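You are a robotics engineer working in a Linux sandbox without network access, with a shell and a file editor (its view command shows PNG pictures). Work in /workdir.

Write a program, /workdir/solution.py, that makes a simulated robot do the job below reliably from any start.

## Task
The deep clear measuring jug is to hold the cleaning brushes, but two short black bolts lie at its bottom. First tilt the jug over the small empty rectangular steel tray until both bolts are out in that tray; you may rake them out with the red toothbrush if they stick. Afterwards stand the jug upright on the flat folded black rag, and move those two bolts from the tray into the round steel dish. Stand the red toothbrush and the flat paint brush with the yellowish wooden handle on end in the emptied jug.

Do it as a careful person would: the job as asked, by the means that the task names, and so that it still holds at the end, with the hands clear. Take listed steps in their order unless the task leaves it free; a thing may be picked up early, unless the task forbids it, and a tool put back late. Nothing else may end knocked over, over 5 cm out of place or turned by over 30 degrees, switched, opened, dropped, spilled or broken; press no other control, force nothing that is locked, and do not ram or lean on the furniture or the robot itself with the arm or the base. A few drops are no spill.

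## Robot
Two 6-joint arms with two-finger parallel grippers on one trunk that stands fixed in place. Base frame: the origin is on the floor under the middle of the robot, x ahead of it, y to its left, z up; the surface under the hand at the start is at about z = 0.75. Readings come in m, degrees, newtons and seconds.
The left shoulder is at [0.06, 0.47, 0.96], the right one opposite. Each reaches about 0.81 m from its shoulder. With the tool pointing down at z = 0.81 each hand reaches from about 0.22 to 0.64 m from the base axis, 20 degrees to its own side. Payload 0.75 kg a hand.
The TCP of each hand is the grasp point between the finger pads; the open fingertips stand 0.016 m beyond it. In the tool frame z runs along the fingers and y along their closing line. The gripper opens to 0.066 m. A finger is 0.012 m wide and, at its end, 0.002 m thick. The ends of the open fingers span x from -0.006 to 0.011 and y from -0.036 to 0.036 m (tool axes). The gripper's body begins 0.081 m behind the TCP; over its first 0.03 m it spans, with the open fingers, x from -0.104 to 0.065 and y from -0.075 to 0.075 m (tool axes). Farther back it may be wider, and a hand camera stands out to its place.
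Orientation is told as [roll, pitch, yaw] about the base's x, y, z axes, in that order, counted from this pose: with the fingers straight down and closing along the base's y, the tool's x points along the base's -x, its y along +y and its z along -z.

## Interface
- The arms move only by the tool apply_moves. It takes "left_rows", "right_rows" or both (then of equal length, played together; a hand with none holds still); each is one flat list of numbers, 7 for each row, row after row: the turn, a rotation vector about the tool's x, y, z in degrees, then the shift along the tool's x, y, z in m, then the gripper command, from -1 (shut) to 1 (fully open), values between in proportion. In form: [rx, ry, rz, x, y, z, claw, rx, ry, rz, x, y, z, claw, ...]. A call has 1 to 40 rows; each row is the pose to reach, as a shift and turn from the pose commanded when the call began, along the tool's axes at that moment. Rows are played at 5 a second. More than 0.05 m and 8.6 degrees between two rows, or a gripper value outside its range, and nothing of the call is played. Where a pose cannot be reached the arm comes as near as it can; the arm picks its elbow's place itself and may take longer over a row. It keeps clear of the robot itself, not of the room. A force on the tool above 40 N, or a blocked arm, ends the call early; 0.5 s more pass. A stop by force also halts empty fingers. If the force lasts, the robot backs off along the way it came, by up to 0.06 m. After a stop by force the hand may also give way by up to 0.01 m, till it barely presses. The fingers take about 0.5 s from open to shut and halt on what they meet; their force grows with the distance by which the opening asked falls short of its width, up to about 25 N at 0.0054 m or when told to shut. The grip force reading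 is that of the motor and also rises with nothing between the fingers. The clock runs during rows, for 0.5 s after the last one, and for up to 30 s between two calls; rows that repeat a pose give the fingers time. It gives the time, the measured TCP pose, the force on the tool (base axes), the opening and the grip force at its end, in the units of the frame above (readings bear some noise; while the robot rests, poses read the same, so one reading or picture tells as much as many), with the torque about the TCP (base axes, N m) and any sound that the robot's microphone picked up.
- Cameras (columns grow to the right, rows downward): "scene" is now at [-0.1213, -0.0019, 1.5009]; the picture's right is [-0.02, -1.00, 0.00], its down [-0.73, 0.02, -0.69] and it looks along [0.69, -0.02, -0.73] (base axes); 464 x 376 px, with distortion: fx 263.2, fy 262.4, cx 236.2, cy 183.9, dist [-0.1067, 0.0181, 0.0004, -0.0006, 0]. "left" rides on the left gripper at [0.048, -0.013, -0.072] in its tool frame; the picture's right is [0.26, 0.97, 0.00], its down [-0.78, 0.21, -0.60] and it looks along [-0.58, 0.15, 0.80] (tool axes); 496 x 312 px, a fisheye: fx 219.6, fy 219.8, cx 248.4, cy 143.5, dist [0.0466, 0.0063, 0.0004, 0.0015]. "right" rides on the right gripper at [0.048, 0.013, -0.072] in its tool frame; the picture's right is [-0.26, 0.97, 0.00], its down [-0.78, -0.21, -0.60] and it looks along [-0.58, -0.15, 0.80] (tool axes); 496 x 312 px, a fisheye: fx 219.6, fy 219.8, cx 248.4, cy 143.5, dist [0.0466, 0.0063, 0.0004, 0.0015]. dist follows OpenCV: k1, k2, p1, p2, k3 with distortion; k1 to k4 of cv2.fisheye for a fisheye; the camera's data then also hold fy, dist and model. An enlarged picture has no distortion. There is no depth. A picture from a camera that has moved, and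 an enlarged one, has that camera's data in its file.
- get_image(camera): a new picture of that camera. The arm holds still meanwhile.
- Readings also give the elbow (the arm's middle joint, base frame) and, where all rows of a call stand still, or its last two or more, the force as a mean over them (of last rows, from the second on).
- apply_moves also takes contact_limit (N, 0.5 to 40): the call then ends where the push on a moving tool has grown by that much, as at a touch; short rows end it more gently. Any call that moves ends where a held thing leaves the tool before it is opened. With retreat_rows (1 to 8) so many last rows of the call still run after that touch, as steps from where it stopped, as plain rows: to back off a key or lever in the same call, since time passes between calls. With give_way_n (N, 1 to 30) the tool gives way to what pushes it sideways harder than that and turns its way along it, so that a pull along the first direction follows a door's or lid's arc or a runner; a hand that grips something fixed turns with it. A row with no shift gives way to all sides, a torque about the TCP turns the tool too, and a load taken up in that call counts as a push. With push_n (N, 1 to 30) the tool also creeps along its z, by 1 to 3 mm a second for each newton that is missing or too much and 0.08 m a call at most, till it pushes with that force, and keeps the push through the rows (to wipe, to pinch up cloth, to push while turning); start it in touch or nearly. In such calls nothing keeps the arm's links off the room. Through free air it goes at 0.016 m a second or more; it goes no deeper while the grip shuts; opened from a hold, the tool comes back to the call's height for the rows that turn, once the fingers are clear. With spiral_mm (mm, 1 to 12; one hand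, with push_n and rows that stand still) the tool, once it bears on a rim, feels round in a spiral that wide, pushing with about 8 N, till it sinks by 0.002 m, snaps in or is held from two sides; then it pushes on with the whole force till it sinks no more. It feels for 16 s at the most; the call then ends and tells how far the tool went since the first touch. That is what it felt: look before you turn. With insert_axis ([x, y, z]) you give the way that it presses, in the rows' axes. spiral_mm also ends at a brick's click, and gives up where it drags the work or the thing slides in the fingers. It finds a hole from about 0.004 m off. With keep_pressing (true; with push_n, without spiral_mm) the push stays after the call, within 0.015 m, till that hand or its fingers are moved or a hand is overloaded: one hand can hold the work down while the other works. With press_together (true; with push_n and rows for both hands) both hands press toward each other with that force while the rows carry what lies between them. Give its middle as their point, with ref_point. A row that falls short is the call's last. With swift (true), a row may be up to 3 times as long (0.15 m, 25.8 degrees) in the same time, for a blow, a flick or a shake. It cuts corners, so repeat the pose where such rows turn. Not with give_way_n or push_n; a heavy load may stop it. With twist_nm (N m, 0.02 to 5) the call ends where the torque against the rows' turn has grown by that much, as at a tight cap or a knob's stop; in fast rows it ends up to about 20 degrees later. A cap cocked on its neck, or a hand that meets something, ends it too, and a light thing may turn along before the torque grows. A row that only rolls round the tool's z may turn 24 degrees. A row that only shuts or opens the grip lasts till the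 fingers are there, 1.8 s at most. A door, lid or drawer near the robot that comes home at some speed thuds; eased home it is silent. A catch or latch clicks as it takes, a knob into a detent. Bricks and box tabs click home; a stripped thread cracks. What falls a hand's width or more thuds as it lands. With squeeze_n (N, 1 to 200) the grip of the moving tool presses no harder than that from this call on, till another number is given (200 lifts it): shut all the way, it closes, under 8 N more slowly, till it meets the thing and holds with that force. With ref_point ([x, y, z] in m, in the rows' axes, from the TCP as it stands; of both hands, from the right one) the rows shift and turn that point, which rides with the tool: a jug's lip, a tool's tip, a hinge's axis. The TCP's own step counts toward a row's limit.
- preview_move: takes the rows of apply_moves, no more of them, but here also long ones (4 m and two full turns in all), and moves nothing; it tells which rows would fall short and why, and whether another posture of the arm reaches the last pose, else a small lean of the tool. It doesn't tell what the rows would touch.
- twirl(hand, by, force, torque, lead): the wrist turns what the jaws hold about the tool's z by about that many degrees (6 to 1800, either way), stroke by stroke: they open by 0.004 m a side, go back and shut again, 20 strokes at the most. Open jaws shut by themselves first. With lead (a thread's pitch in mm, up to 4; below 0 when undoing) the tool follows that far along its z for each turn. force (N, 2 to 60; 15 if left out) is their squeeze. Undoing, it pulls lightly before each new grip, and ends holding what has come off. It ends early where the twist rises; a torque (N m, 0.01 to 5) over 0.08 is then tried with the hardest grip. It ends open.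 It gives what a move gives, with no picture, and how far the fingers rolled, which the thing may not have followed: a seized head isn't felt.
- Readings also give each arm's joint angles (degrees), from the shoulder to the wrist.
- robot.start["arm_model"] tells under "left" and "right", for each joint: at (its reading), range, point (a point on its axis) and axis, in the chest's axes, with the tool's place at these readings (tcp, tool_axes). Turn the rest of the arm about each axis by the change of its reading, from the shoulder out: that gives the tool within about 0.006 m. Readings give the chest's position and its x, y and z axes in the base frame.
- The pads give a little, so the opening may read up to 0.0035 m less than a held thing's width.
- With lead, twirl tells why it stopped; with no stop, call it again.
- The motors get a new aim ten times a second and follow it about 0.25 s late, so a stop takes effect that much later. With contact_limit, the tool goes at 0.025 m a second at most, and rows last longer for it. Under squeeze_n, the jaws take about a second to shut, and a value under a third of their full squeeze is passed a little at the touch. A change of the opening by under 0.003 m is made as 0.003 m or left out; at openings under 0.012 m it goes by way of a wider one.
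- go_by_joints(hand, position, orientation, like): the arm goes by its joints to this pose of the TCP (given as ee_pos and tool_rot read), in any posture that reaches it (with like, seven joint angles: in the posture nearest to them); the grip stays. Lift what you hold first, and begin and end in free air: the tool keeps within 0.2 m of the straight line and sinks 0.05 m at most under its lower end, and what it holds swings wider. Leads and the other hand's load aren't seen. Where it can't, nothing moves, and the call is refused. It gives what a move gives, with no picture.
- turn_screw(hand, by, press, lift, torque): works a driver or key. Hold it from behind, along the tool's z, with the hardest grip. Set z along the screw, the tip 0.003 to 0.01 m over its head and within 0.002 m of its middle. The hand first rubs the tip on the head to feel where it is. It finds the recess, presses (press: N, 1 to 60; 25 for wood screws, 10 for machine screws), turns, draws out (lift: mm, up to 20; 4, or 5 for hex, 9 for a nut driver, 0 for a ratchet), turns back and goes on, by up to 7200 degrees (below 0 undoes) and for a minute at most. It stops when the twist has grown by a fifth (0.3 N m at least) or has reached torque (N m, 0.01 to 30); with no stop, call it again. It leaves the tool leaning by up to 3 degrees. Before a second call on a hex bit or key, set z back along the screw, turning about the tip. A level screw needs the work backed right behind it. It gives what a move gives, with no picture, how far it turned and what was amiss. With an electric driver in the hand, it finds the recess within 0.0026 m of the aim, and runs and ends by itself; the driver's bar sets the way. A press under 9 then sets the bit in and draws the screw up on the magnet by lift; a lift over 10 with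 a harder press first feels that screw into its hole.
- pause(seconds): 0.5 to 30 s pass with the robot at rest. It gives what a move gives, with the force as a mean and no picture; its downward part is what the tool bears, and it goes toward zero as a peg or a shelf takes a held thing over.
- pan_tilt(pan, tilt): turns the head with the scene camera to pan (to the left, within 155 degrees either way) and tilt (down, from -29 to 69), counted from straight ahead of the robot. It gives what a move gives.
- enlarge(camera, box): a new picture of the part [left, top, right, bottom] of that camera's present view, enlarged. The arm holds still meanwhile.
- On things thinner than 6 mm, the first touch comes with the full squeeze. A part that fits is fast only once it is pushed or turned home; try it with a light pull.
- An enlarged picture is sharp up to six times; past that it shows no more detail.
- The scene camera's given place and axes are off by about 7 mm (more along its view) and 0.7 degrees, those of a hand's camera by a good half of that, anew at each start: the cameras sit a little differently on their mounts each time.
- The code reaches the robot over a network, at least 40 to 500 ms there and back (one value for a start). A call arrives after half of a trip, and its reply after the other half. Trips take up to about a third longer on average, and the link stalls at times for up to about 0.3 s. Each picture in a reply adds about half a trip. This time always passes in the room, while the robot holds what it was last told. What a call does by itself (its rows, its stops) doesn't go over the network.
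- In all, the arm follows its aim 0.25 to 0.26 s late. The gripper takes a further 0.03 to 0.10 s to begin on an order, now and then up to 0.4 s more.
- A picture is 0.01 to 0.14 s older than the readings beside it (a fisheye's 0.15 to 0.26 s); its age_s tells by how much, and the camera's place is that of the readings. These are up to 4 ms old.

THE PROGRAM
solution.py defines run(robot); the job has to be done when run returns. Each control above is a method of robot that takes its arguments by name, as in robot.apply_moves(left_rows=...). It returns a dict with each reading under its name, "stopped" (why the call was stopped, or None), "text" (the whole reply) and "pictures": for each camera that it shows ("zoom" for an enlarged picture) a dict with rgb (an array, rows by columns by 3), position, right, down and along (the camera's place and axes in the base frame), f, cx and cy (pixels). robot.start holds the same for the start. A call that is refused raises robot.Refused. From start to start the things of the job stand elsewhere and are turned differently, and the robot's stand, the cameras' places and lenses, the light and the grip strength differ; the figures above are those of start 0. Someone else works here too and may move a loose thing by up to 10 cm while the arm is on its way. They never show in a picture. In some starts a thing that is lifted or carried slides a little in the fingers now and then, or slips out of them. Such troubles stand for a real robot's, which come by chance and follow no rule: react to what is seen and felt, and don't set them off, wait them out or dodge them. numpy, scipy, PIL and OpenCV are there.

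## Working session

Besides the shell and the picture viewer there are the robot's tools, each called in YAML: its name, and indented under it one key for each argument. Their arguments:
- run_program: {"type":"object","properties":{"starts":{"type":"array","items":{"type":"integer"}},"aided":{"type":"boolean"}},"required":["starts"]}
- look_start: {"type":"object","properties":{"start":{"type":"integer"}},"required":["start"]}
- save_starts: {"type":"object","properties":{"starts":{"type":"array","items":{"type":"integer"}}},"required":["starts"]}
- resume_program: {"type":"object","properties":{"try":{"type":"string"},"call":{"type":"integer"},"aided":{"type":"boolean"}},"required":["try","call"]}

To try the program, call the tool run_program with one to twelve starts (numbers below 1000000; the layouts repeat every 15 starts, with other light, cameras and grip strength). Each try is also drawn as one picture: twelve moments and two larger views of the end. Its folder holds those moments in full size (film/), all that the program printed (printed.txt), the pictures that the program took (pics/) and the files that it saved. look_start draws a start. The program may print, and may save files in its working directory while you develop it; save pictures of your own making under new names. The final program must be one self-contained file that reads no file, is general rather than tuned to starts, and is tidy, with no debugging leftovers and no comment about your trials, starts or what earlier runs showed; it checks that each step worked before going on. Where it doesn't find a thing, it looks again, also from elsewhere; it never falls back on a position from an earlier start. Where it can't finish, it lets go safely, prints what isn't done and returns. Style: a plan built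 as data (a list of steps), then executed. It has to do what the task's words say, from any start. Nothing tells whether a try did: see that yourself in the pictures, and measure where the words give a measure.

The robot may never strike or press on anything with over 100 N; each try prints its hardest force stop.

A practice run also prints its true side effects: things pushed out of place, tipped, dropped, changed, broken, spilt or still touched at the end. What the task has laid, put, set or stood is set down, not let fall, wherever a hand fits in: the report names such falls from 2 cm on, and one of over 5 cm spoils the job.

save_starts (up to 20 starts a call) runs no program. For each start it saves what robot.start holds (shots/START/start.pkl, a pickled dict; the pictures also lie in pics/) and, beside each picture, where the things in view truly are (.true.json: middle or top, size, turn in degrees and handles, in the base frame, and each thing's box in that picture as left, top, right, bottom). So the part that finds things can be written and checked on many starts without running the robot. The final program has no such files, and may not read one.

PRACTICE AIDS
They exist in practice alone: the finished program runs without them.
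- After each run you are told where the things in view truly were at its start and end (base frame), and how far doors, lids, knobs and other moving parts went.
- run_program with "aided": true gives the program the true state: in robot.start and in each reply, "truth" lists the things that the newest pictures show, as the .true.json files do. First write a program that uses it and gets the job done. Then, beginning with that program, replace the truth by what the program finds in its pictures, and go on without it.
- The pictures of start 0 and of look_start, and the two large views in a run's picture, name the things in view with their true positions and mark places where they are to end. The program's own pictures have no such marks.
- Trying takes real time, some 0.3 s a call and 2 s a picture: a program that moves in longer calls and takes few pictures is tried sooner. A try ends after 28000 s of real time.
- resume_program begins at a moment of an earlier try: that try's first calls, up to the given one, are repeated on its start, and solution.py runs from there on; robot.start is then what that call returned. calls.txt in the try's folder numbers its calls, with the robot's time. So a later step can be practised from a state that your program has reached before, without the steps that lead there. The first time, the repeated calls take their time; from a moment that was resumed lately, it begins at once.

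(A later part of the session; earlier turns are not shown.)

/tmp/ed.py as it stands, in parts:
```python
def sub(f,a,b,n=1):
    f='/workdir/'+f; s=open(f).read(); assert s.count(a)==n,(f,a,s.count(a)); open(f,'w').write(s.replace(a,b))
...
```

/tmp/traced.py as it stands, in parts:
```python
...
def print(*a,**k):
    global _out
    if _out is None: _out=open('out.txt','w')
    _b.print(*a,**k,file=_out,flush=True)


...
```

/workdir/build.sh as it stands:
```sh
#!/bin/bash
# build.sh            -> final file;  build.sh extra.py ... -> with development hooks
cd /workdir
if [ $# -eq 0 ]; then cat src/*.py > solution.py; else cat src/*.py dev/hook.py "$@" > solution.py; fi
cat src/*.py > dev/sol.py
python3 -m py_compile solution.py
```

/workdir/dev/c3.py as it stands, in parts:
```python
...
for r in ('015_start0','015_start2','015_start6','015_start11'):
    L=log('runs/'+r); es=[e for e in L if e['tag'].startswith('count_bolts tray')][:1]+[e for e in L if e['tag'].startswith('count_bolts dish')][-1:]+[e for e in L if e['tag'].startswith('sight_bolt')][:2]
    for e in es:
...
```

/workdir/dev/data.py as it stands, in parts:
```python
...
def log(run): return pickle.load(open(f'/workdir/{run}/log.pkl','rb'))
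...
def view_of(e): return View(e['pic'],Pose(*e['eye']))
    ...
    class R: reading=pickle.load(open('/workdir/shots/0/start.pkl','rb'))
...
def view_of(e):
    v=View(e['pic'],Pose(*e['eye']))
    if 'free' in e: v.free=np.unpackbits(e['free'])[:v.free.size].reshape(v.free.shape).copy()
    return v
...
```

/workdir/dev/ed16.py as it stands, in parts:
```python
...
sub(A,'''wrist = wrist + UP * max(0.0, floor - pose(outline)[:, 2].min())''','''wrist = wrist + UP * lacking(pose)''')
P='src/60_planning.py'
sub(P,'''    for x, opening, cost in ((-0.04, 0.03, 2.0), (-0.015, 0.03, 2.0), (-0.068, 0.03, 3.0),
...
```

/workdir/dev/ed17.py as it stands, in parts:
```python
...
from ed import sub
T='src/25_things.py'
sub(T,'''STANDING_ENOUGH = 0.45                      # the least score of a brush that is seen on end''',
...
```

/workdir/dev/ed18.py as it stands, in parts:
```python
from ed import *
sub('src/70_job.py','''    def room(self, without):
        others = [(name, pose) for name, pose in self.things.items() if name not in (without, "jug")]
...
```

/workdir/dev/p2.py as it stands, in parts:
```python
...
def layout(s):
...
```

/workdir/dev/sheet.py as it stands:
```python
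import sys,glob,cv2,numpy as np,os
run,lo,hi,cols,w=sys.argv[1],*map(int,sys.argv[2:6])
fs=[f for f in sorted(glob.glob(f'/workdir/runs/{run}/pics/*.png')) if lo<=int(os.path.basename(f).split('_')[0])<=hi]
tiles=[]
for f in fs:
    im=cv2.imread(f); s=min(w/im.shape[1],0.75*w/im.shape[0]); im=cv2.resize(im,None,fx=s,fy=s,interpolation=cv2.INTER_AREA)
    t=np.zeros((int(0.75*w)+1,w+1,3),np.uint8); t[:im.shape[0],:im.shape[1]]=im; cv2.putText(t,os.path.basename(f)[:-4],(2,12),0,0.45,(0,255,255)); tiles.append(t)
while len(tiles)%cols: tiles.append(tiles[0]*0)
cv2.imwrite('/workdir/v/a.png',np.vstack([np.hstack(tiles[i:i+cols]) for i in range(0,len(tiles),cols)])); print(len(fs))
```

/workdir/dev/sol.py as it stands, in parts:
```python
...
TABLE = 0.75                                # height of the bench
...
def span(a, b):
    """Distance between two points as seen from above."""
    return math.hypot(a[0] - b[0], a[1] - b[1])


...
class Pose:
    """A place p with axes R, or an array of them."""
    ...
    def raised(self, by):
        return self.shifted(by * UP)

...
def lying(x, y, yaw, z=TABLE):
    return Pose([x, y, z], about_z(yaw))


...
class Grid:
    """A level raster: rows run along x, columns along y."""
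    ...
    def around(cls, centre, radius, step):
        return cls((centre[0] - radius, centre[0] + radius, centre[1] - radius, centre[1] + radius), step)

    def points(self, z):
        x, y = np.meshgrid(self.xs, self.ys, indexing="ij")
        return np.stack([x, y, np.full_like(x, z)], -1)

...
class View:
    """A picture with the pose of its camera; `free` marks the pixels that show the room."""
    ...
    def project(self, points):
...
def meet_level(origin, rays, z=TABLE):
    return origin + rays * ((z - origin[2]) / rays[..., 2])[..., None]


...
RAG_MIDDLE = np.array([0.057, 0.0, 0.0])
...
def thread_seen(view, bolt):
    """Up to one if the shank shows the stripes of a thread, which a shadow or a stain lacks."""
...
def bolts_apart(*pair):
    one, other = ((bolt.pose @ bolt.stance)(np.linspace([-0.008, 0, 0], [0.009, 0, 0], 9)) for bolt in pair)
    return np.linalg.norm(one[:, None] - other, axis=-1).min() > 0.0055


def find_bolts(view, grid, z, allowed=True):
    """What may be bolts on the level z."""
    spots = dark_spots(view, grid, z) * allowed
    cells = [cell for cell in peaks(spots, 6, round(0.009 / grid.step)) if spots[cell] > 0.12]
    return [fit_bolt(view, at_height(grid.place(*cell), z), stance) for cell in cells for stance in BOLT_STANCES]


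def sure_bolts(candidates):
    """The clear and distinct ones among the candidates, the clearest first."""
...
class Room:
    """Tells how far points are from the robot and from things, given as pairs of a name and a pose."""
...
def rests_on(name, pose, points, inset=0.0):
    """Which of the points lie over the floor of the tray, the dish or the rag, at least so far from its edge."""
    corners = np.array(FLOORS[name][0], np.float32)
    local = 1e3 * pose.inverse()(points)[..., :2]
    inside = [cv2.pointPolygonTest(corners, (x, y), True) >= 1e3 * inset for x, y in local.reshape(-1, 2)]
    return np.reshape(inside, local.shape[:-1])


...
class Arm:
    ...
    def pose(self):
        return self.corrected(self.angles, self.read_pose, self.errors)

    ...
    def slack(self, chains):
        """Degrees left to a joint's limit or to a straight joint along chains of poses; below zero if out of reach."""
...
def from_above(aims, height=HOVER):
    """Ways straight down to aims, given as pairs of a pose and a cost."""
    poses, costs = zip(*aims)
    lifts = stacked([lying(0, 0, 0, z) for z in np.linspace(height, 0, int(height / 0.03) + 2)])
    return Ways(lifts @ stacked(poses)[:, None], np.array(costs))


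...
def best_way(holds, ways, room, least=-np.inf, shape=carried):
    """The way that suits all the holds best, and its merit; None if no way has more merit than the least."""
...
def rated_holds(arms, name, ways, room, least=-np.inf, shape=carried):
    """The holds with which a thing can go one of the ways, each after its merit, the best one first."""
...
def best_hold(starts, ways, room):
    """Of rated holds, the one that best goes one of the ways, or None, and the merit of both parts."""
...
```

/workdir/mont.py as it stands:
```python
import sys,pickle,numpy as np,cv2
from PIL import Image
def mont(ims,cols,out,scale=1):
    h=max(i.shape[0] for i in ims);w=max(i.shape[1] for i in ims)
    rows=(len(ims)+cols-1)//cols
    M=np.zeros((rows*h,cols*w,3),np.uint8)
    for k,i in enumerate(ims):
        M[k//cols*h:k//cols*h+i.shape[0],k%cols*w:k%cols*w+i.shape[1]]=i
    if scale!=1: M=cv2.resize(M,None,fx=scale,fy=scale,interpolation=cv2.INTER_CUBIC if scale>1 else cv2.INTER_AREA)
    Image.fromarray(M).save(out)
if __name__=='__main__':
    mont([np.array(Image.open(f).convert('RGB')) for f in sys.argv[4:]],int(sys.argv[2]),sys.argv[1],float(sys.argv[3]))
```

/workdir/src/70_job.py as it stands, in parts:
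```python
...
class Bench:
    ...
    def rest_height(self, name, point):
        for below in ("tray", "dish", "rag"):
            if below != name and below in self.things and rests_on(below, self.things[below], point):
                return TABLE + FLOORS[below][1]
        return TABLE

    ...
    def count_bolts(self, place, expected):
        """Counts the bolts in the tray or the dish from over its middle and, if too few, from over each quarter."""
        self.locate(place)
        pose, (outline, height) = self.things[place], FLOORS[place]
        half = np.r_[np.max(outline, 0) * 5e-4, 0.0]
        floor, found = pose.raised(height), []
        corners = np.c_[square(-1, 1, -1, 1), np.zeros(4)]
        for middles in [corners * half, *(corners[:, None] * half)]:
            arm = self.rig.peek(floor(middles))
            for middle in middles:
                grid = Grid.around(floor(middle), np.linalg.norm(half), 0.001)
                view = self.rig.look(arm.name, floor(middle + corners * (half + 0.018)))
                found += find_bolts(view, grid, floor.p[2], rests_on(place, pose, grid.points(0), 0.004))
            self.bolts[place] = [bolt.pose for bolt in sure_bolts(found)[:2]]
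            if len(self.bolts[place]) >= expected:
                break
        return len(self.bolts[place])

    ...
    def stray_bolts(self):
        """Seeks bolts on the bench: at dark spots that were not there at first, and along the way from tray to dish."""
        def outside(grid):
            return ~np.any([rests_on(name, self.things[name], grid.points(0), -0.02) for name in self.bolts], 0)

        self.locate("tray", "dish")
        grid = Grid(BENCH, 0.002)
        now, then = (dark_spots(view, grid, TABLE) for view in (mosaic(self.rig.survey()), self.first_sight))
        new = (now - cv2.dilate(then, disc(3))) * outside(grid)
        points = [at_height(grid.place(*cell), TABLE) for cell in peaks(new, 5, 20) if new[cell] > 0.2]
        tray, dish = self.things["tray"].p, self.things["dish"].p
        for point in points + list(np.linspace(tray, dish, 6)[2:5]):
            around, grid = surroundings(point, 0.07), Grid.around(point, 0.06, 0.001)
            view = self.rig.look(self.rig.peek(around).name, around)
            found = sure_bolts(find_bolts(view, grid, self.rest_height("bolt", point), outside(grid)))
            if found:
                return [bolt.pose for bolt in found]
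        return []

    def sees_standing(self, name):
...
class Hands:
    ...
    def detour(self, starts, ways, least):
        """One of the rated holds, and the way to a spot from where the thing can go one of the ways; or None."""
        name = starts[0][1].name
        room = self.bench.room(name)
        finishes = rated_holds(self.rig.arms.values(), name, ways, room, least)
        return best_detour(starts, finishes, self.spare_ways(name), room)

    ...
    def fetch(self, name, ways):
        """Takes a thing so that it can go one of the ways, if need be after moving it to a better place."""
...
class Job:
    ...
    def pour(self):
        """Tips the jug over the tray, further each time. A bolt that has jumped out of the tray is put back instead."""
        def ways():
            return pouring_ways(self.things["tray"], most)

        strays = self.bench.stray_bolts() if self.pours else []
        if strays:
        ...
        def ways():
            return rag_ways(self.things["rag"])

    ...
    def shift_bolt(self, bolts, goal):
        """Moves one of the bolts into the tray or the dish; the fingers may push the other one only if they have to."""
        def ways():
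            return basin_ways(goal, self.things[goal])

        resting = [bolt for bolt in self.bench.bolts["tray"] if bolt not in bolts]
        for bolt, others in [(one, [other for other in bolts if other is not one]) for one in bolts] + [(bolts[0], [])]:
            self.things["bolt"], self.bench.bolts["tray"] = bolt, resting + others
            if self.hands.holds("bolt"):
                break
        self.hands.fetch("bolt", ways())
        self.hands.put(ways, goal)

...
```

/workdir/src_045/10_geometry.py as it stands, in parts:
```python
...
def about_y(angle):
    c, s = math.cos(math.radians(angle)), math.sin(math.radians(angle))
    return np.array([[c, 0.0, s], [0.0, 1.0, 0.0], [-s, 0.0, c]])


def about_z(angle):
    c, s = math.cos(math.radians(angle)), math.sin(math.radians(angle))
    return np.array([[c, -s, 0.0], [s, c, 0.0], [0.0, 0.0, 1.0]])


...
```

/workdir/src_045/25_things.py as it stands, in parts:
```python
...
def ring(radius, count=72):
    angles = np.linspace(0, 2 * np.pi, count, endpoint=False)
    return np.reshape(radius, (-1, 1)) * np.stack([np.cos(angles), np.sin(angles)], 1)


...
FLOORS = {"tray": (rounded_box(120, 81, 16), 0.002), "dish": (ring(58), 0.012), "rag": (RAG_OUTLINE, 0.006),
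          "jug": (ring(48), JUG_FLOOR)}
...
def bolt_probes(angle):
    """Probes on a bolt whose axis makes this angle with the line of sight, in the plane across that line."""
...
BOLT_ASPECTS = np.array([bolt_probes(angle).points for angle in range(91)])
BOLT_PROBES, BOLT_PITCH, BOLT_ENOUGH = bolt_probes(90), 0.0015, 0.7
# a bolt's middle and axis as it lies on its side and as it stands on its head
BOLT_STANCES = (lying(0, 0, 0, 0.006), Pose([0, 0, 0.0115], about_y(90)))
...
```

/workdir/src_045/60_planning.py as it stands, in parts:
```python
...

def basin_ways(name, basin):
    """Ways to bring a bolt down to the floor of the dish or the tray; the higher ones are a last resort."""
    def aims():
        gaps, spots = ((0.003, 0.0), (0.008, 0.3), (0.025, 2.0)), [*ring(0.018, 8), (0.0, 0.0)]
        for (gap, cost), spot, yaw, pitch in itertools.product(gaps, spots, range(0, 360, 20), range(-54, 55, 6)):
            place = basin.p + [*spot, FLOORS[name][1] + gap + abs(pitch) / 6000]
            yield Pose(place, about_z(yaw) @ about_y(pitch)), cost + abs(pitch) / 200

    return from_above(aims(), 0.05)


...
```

View /workdir/v/a.png

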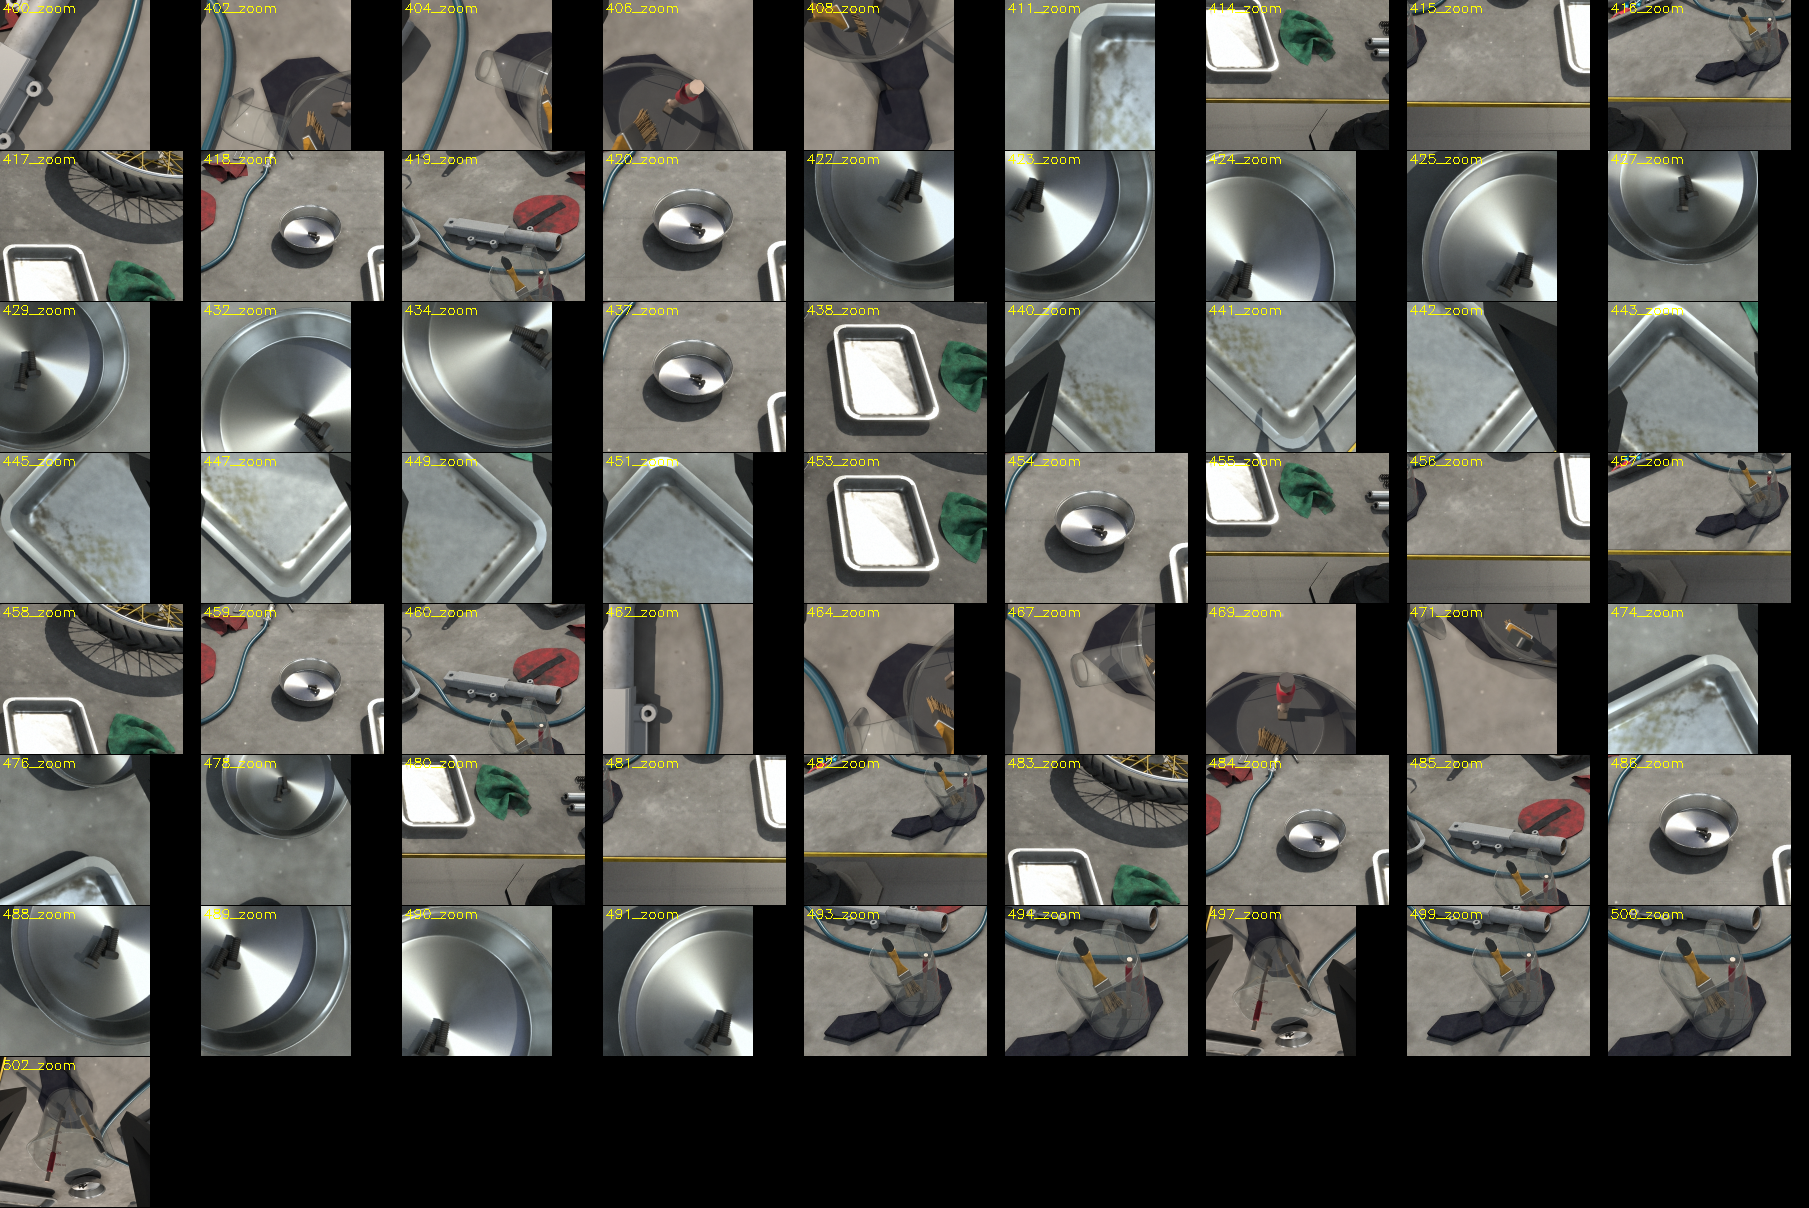

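```bash
cd /workdir/dev && export OMP_NUM_THREADS=1 OPENBLAS_NUM_THREADS=1 && cat > close.py <<'EOF'
from data import *
import json
def load(run,n):
    f=glob.glob(f'/workdir/runs/{run}/pics/{n:03d}_*.png')[0]; p=json.load(open(f[:-3]+'json')); p['rgb']=cv2.imread(f)[...,::-1].copy(); return View(p)
for n in (236,237,238,239,241,243,247,249,359,360,361,362,364,366,370,372,422,423,424,425,488,489,490,491):
    v=load('049_start331',n); g=Grid.around([0.621,-0.05,0],0.05,0.001)
    c=find_bolts(v,g,TABLE+0.012); c.sort(key=lambda b:-b.score); out=[]
    for b in c:
        if all(bolts_apart(b,o) for o in out): out.append(b)
    print(n,[(round(float(b.score),2),round(thread_seen(v,b.pose@b.stance),2),(b.pose.p[:2]*1e3).round().tolist(),round(b.pose.yaw)) for b in out[:3]])
v=load('049_start331',411); c=sorted(find_bolts(v,Grid.around(meet_level(v.pose.p,v.pose.R[:,2]),0.07,0.001),TABLE),key=lambda b:-b.score)
print([(round(float(b.score),2),round(thread_seen(v,b.pose@b.stance),2),v.project(b.pose.p).round()) for b in c[:3]],v.rgb.shape)
EOF
python3 close.py
```

```text
236 [(1.08, 1.0, [627.0, -47.0], -106), (0.57, 0.39, [633.0, -108.0], 2), (0.57, 0.0, [619.0, -49.0], 0)]
237 [(1.09, 1.0, [627.0, -47.0], -106), (0.78, 0.85, [621.0, -107.0], 166), (0.58, 0.0, [620.0, -49.0], 3)]
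238 [(1.09, 1.0, [627.0, -47.0], -104), (0.57, 0.0, [620.0, -49.0], 18)]
239 [(1.07, 1.0, [628.0, -47.0], -107), (0.6, 0.1, [620.0, -50.0], 6), (0.53, 0.0, [609.0, -55.0], -23)]
241 [(0.98, 1.0, [617.0, -53.0], 40), (0.6, 0.0, [629.0, -42.0], 2), (0.35, 0.0, [666.0, -82.0], -132)]
243 [(0.98, 1.0, [618.0, -53.0], 39), (0.66, 0.11, [630.0, -42.0], 2), (0.65, 0.46, [634.0, -107.0], -3)]
247 [(0.96, 1.0, [627.0, -44.0], -110)]
249 [(0.99, 1.0, [625.0, -44.0], -105), (0.27, 0.0, [576.0, 0.0], 57)]
359 [(1.09, 1.0, [627.0, -47.0], -105), (0.58, 0.0, [620.0, -49.0], -10), (0.56, 0.32, [626.0, -107.0], 175)]
360 [(1.07, 1.0, [627.0, -47.0], -106), (0.69, 0.56, [617.0, -106.0], -13), (0.38, 0.0, [676.0, -75.0], -143)]
361 [(1.08, 1.0, [627.0, -47.0], -105), (0.57, 0.0, [620.0, -49.0], 10)]
362 [(1.09, 1.0, [627.0, -47.0], -106), (0.76, 0.85, [612.0, -52.0], 27), (0.35, 0.0, [561.0, -10.0], -119)]
364 [(0.99, 1.0, [617.0, -53.0], 42), (0.62, 0.0, [629.0, -41.0], 5), (0.47, 0.18, [634.0, -106.0], -4)]
366 [(0.99, 1.0, [618.0, -54.0], 41), (0.62, 0.03, [630.0, -42.0], 1), (0.54, 0.28, [647.0, -107.0], 9)]
370 [(0.97, 1.0, [627.0, -44.0], -104)]
372 [(1.02, 1.0, [625.0, -44.0], -104), (0.65, 0.18, [617.0, -51.0], 8), (0.28, 0.04, [575.0, -2.0], 59)]
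422 [(1.06, 1.0, [627.0, -47.0], -105), (0.61, 0.0, [620.0, -50.0], 20), (0.49, 0.15, [630.0, -108.0], -3)]
423 [(1.09, 1.0, [627.0, -47.0], -106), (0.68, 0.74, [637.0, -107.0], -178), (0.39, 0.04, [615.0, -104.0], 2)]
424 [(1.05, 1.0, [627.0, -47.0], -106), (0.59, 0.0, [620.0, -50.0], 3)]
425 [(1.07, 1.0, [627.0, -47.0], -105), (0.75, 0.72, [614.0, -52.0], 31), (0.48, 0.42, [562.0, -6.0], 74)]
488 [(1.11, 1.0, [627.0, -46.0], -105), (0.73, 0.86, [631.0, -108.0], 0), (0.63, 0.25, [610.0, -54.0], -5)]
489 [(1.1, 1.0, [627.0, -47.0], -106), (0.72, 0.77, [625.0, -107.0], -4), (0.62, 0.14, [620.0, -50.0], -11)]
490 [(1.0, 1.0, [627.0, -47.0], -106), (0.56, 0.0, [620.0, -50.0], 2)]
491 [(1.06, 1.0, [627.0, -47.0], -106), (0.58, 0.0, [620.0, -49.0], 13), (0.4, 0.22, [567.0, 4.0], -129)]
[(0.75, 0.18, array([195., 169.])), (0.74, 0.15, array([195., 169.])), (0.6, 0.63, array([180., 432.]))] (496, 496, 3)
```

```bash
cd /workdir/dev && export OMP_NUM_THREADS=1 OPENBLAS_NUM_THREADS=1 && ls ../runs/*/log.pkl | wc -l && cat > fp.py <<'EOF'
from data import *
runs=sorted(glob.glob('/workdir/runs/0[2-4]*/log.pkl'))[::-1]
runs=runs[int(sys.argv[1])::2]
import time; t0=time.time()
for f in runs:
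    if time.time()-t0>420: break
    try: L=pickle.load(open(f,'rb'))
    except Exception as e: continue
    out=[]; n=0
    for e in L:
        if e['tag'].startswith('count_bolts dish') and e['cam']!='scene' and 'things' in e and 'dish' in e['things']:
            v=view_of(e); pose=Pose(*e['things']['dish']); floor=pose.raised(0.012); n+=1
            g=Grid.around(pose.p,0.06,0.001)
            for b in sure_bolts(find_bolts(v,g,floor.p[2],rests_on('dish',pose,g.points(0),0.004))):
                r=span(b.pose.p,pose.p)
                if r>0.042 or b.score<0.85: out.append((e['n'],round(float(b.score),2),round(r*1e3)))
    if n: print(f.split('/')[3],n,out,flush=True)
EOF
(python3 fp.py 0 > /tmp/f0.txt & python3 fp.py 1 > /tmp/f1.txt; wait); sort /tmp/f0.txt /tmp/f1.txt | cut -c1-220
```

```text
136
023_start35 12 [(150, 0.82, 19), (184, 0.77, 22), (185, 0.79, 19)]
023_start37 12 [(151, 0.72, 56)]
023_start39 12 [(186, 0.85, 15)]
023_start40 12 [(198, 0.85, 20)]
023_start41 12 []
023_start42 12 []
023_start43 12 [(185, 0.85, 13), (186, 0.81, 17), (274, 0.82, 17)]
023_start44 12 [(203, 0.73, 20), (238, 0.74, 22), (238, 0.72, 34)]
023_start45 12 []
023_start47 12 []
025_start46 12 [(327, 0.8, 13)]
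025_start48 12 []
025_start49 12 [(154, 0.75, 15), (189, 0.83, 15), (277, 0.81, 14)]
025_start50 12 []
025_start51 12 []
025_start52 12 []
025_start53 12 [(173, 0.7, 58)]
025_start54 12 []
025_start55 12 [(209, 0.84, 25)]
025_start56 12 []
025_start59 12 [(187, 0.72, 16), (188, 0.84, 16), (270, 0.76, 16)]
025_start60 12 [(203, 0.74, 10), (303, 0.74, 10), (304, 0.76, 11)]
026_start49 12 [(190, 0.75, 25), (325, 0.77, 24)]
026_start50 12 []
026_start53 12 []
026_start56 28 [(254, 0.85, 20), (260, 0.8, 27), (424, 0.85, 26)]
026_start57 12 [(189, 0.97, 45)]
026_start58 12 []
026_start61 12 [(151, 0.81, 18), (187, 1.21, 42), (188, 0.83, 41), (190, 1.2, 43), (321, 1.21, 43), (322, 0.82, 42), (323, 0.76, 15), (324, 1.19, 44)]
026_start62 12 []
026_start63 12 []
026_start65 12 []
026_start66 12 []
026_start68 12 []
028_start102 12 []
028_start107 12 []
028_start109 12 [(346, 0.76, 15)]
028_start110 12 [(208, 0.84, 10), (361, 0.85, 10)]
031_start69 12 [(152, 0.81, 19), (189, 0.75, 23), (270, 0.83, 22)]
031_start70 12 []
031_start71 12 []
031_start72 12 []
031_start73 12 []
031_start74 28 [(206, 0.75, 17)]
031_start75 12 [(213, 0.82, 15), (369, 0.84, 15)]
031_start76 12 [(302, 0.72, 8)]
031_start77 12 []
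031_start78 12 []
031_start79 12 [(191, 0.75, 28), (323, 0.8, 28)]
031_start80 12 []
034_start205 12 [(209, 0.7, 22), (305, 0.71, 22)]
034_start212 12 []
037_start212 31 [(438, 0.84, 22)]
037_start49 20 []
037_start70 39 []
038_start205 16 []
038_start212 16 []
038_start49 16 [(359, 0.8, 17), (400, 0.83, 20), (400, 0.8, 17), (402, 0.76, 23), (652, 0.83, 17), (652, 0.8, 19), (653, 0.82, 18), (654, 0.75, 22), (659, 0.83, 18), (660, 0.84, 23), (661, 0.76, 23)]
038_start56 16 [(177, 0.73, 20), (237, 0.77, 16), (329, 0.75, 15), (336, 0.76, 20)]
038_start58 16 [(186, 0.72, 18), (268, 0.7, 17), (269, 0.84, 16), (270, 0.77, 16), (271, 0.84, 20)]
038_start70 16 []
046_start323 16 []
```

```bash
cd /workdir/dev && python3 sheet.py 049_start326 205 385 12 150 && cp ../v/a.png ../v/b.png && python3 sheet.py 049_start327 265 325 9 200
```

```text
71
24
```

View /workdir/v/b.png

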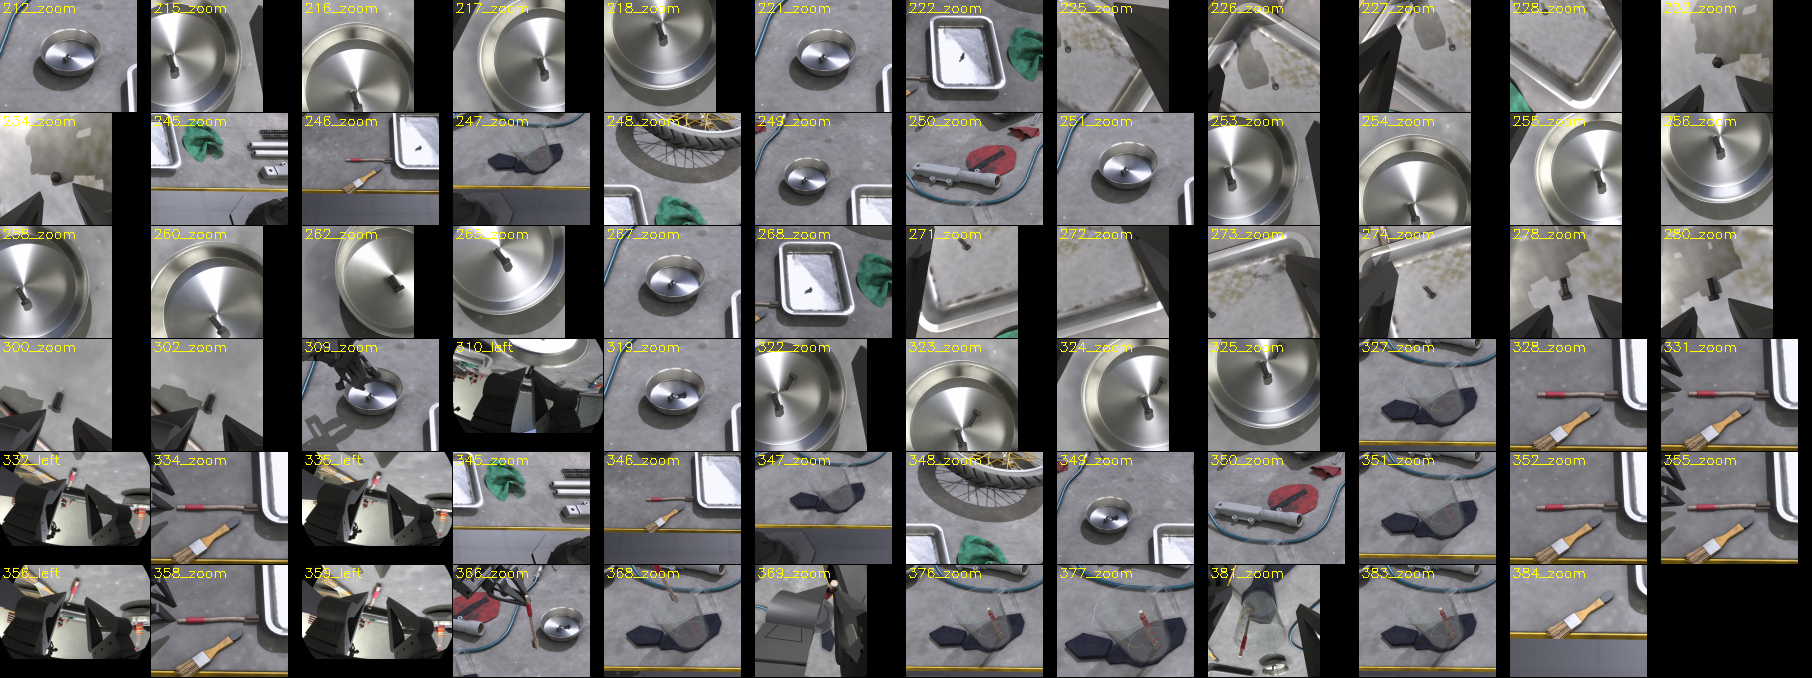

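View /workdir/v/a.png

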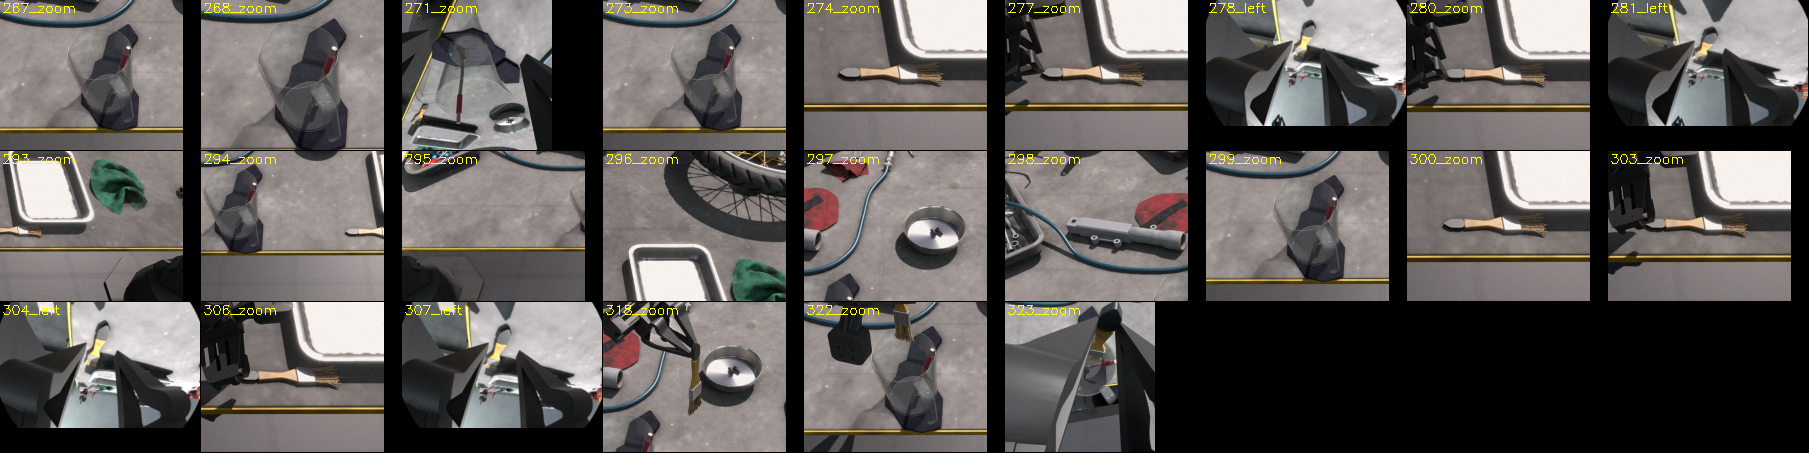

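```bash
cd /workdir && cp -r src src_049 && cp solution.py solution_049.py && cd dev && cat > ed19.py <<'EOF'
from ed import *
sub('src/60_planning.py','''def basin_ways(name, basin):
    """Ways to bring a bolt down to the floor of the dish or the tray; the higher ones are a last resort."""
    def aims():
        gaps, spots = ((0.003, 0.0), (0.008, 0.3), (0.025, 2.0)), [*ring(0.018, 8), (0.0, 0.0)]
        for (gap, cost), spot, yaw, pitch in itertools.product(gaps, spots, range(0, 360, 20), range(-54, 55, 6)):
            place = basin.p + [*spot, FLOORS[name][1] + gap + abs(pitch) / 6000]
            yield Pose(place, about_z(yaw) @ about_y(pitch)), cost + abs(pitch) / 200
''','''def basin_ways(name, basin, others=()):
    """Ways to bring a bolt down into the dish or the tray, best near the floor and well apart from the other bolts."""
    def aims():
        gaps, spots = ((0.003, 0.0), (0.008, 0.3), (0.025, 2.0)), [*ring(0.018, 8), (0.0, 0.0)]
        for (gap, cost), spot in itertools.product(gaps, spots):
            place = basin.p + [*spot, FLOORS[name][1] + gap]
            crowding = sum(max(0.0, 0.6 - 18 * span(place, other.p)) for other in others)
            for yaw, pitch in itertools.product(range(0, 360, 20), range(-54, 55, 6)):
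                pose = Pose(place, about_z(yaw) @ about_y(pitch)).raised(abs(pitch) / 6000)
                yield pose, cost + crowding + abs(pitch) / 200
''')
sub('src/70_job.py','''        def ways():
            return basin_ways(goal, self.things[goal])

        resting''','''        def ways():
            return basin_ways(goal, self.things[goal], self.bench.bolts[goal])

        resting''')
sub('src/70_job.py','''        self.hands.fetch("bolt", ways())
''','''        self.hands.fetch("bolt", basin_ways(goal, self.things[goal]))
''')
sub('src/70_job.py','''        tray, dish = self.things["tray"].p, self.things["dish"].p
        for point''','''        tray, dish, found = self.things["tray"].p, self.things["dish"].p, []
        for point''')
sub('src/70_job.py','''            found = sure_bolts(find_bolts(view, grid, self.rest_height("bolt", point), outside(grid)))
            if found:
                return [bolt.pose for bolt in found]
        return []
''','''            found = sure_bolts(found + find_bolts(view, grid, self.rest_height("bolt", point), outside(grid)))
            if found and found[0].score >= BOLT_PLAIN:
                break
        return [bolt.pose for bolt in found if bolt.score >= min(found[0].score, BOLT_PLAIN)]
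''')
sub('src/70_job.py','''            self.bolts[place] = [bolt.pose for bolt in sure_bolts(found)[:2]]
''','''            if place == "dish":             # its shiny wall has dark streaks that look much like a bolt
                found = [bolt for bolt in found if bolt.score >= BOLT_PLAIN or rests_on(place, pose, bolt.pose.p, 0.008)]
            self.bolts[place] = [bolt.pose for bolt in sure_bolts(found)[:2]]
''')
sub('src/25_things.py','''BOLT_PROBES, BOLT_PITCH, BOLT_ENOUGH = bolt_probes(90), 0.0015, 0.7
''','''BOLT_PROBES, BOLT_PITCH = bolt_probes(90), 0.0015
BOLT_ENOUGH, BOLT_PLAIN = 0.7, 0.85         # the least score of a bolt, and the one that leaves no doubt
''')
EOF
python3 ed19.py && cd .. && ./build.sh && python3 dev/lint.py; awk 'length>120{print FILENAME": "FNR": "length}' src/*.py; grep -n "def span" -A3 src/10_geometry.py
```

```text
unused def run
twice []
2010 lines
1579 121 found = [bolt for bolt in found if bolt.score >= BOLT_PLAIN or rests_on(place, pose, bolt.pose.p, 0.008)]
src/70_job.py: 120: 121
46:def span(a, b):
47-    """Distance between two points as seen from above."""
48-    return math.hypot(a[0] - b[0], a[1] - b[1])
49-
```

```bash
cd /workdir/dev && python3 - <<'EOF'
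from ed import *
sub('src/70_job.py','''                found = [bolt for bolt in found if bolt.score >= BOLT_PLAIN or rests_on(place, pose, bolt.pose.p, 0.008)]
''','''                found = [bolt for bolt in found if bolt.score >= BOLT_PLAIN or span(bolt.pose.p, pose.p) < 0.05]
''')
EOF
cd .. && ./build.sh && python3 dev/lint.py; cd dev; export OMP_NUM_THREADS=1 OPENBLAS_NUM_THREADS=1; cat > apart.py <<'EOF'
from p3 import *
rng=np.random.default_rng(3)
for s in range(int(sys.argv[1]),15,2):
    th=layout(s); th['jug']=lying(*th['rag'](RAG_MIDDLE)[:2],120); dish=th['dish']; out=[]
    for trial in range(2):
        placed=[]
        for k in range(2):
            b=th['tray']@lying(rng.uniform(-.05,.05),rng.uniform(-.04,.04),rng.uniform(0,360),0.002)
            room=Room(list(th.items())+[('bolt',p) for p in placed])
            starts=rated_holds(arms,'bolt',from_above([(b,0)]),room,shape=bare)
            h,m=best_hold(starts,basin_ways('dish',dish),room)
            if not h or m<=2.3: out.append(f'detour({m:.1f})'); 
            if not h: break
            w0,m0=best_way([h],basin_ways('dish',dish),room)
            w,m1=best_way([h],basin_ways('dish',dish,placed),room)
            if k: out.append(f'{span(w0[-1].p,placed[0].p)*1e3:.0f}->{span(w[-1].p,placed[0].p)*1e3:.0f}mm z{(w[-1].p[2]-TABLE-0.012)*1e3:.0f} slack{h.arm.slack(w@h.grasp.pose):.0f}/{h.arm.slack(w0@h.grasp.pose):.0f}')
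            placed.append(lying(*w[-1].p[:2],w[-1].yaw,TABLE+0.012))
    print(s,dish.p[:2],out,flush=True)
EOF
time (python3 apart.py 0 > /tmp/a0.txt 2>&1 & python3 apart.py 1 > /tmp/a1.txt 2>&1; wait); cat /tmp/a0.txt /tmp/a1.txt | sort -n
```

```text
unused def run
twice []
2010 lines
0 [ 0.725 -0.239] ['33->33mm z10 slack5/5', '33->33mm z11 slack8/8']
1 [ 0.631 -0.041] ['14->36mm z12 slack4/9', '14->36mm z12 slack4/9']
2 [ 0.713 -0.179] ['33->33mm z15 slack5/5', '33->33mm z17 slack6/6']
3 [ 0.711 -0.215] ['36->36mm z10 slack6/6', '36->36mm z10 slack6/6']
4 [ 0.631 -0.071] ['36->36mm z10 slack7/7', '36->36mm z10 slack7/7']
5 [ 0.642 -0.065] ['33->33mm z11 slack5/5', '33->33mm z11 slack5/5']
6 [ 0.707 -0.151] ['33->33mm z16 slack5/5', '33->33mm z16 slack5/5']
7 [ 0.702 -0.147] ['33->33mm z16 slack6/6', '33->33mm z16 slack6/6']
8 [ 0.712 -0.185] ['33->33mm z11 slack4/4', '33->33mm z11 slack4/4']
9 [ 0.723 -0.218] ['33->33mm z16 slack6/6', '33->33mm z11 slack6/6']
10 [ 0.744 -0.264] ['33->33mm z16 slack6/6', '33->33mm z16 slack6/6']
11 [0.61 0.06] ['detour(0.7)', 'detour(0.5)', '0->0mm z32 slack4/4', 'detour(0.7)', 'detour(0.7)', '0->0mm z32 slack4/4']
12 [ 0.62 -0.09] ['36->36mm z9 slack9/9', '36->36mm z9 slack9/9']
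13 [ 0.715 -0.173] ['33->33mm z17 slack4/4', '33->33mm z17 slack4/4']
14 [ 0.629 -0.037] ['33->33mm z12 slack5/5', '25->33mm z16 slack4/8']
real	5m24.121s
user	8m58.610s
sys	0m35.467s
```

```bash
cd /workdir && ./build.sh && python3 dev/lint.py && md5sum solution.py
```

```text
unused def run
twice []
2010 lines
13010f4290313bac02732680a8d4fd4a  solution.py
```

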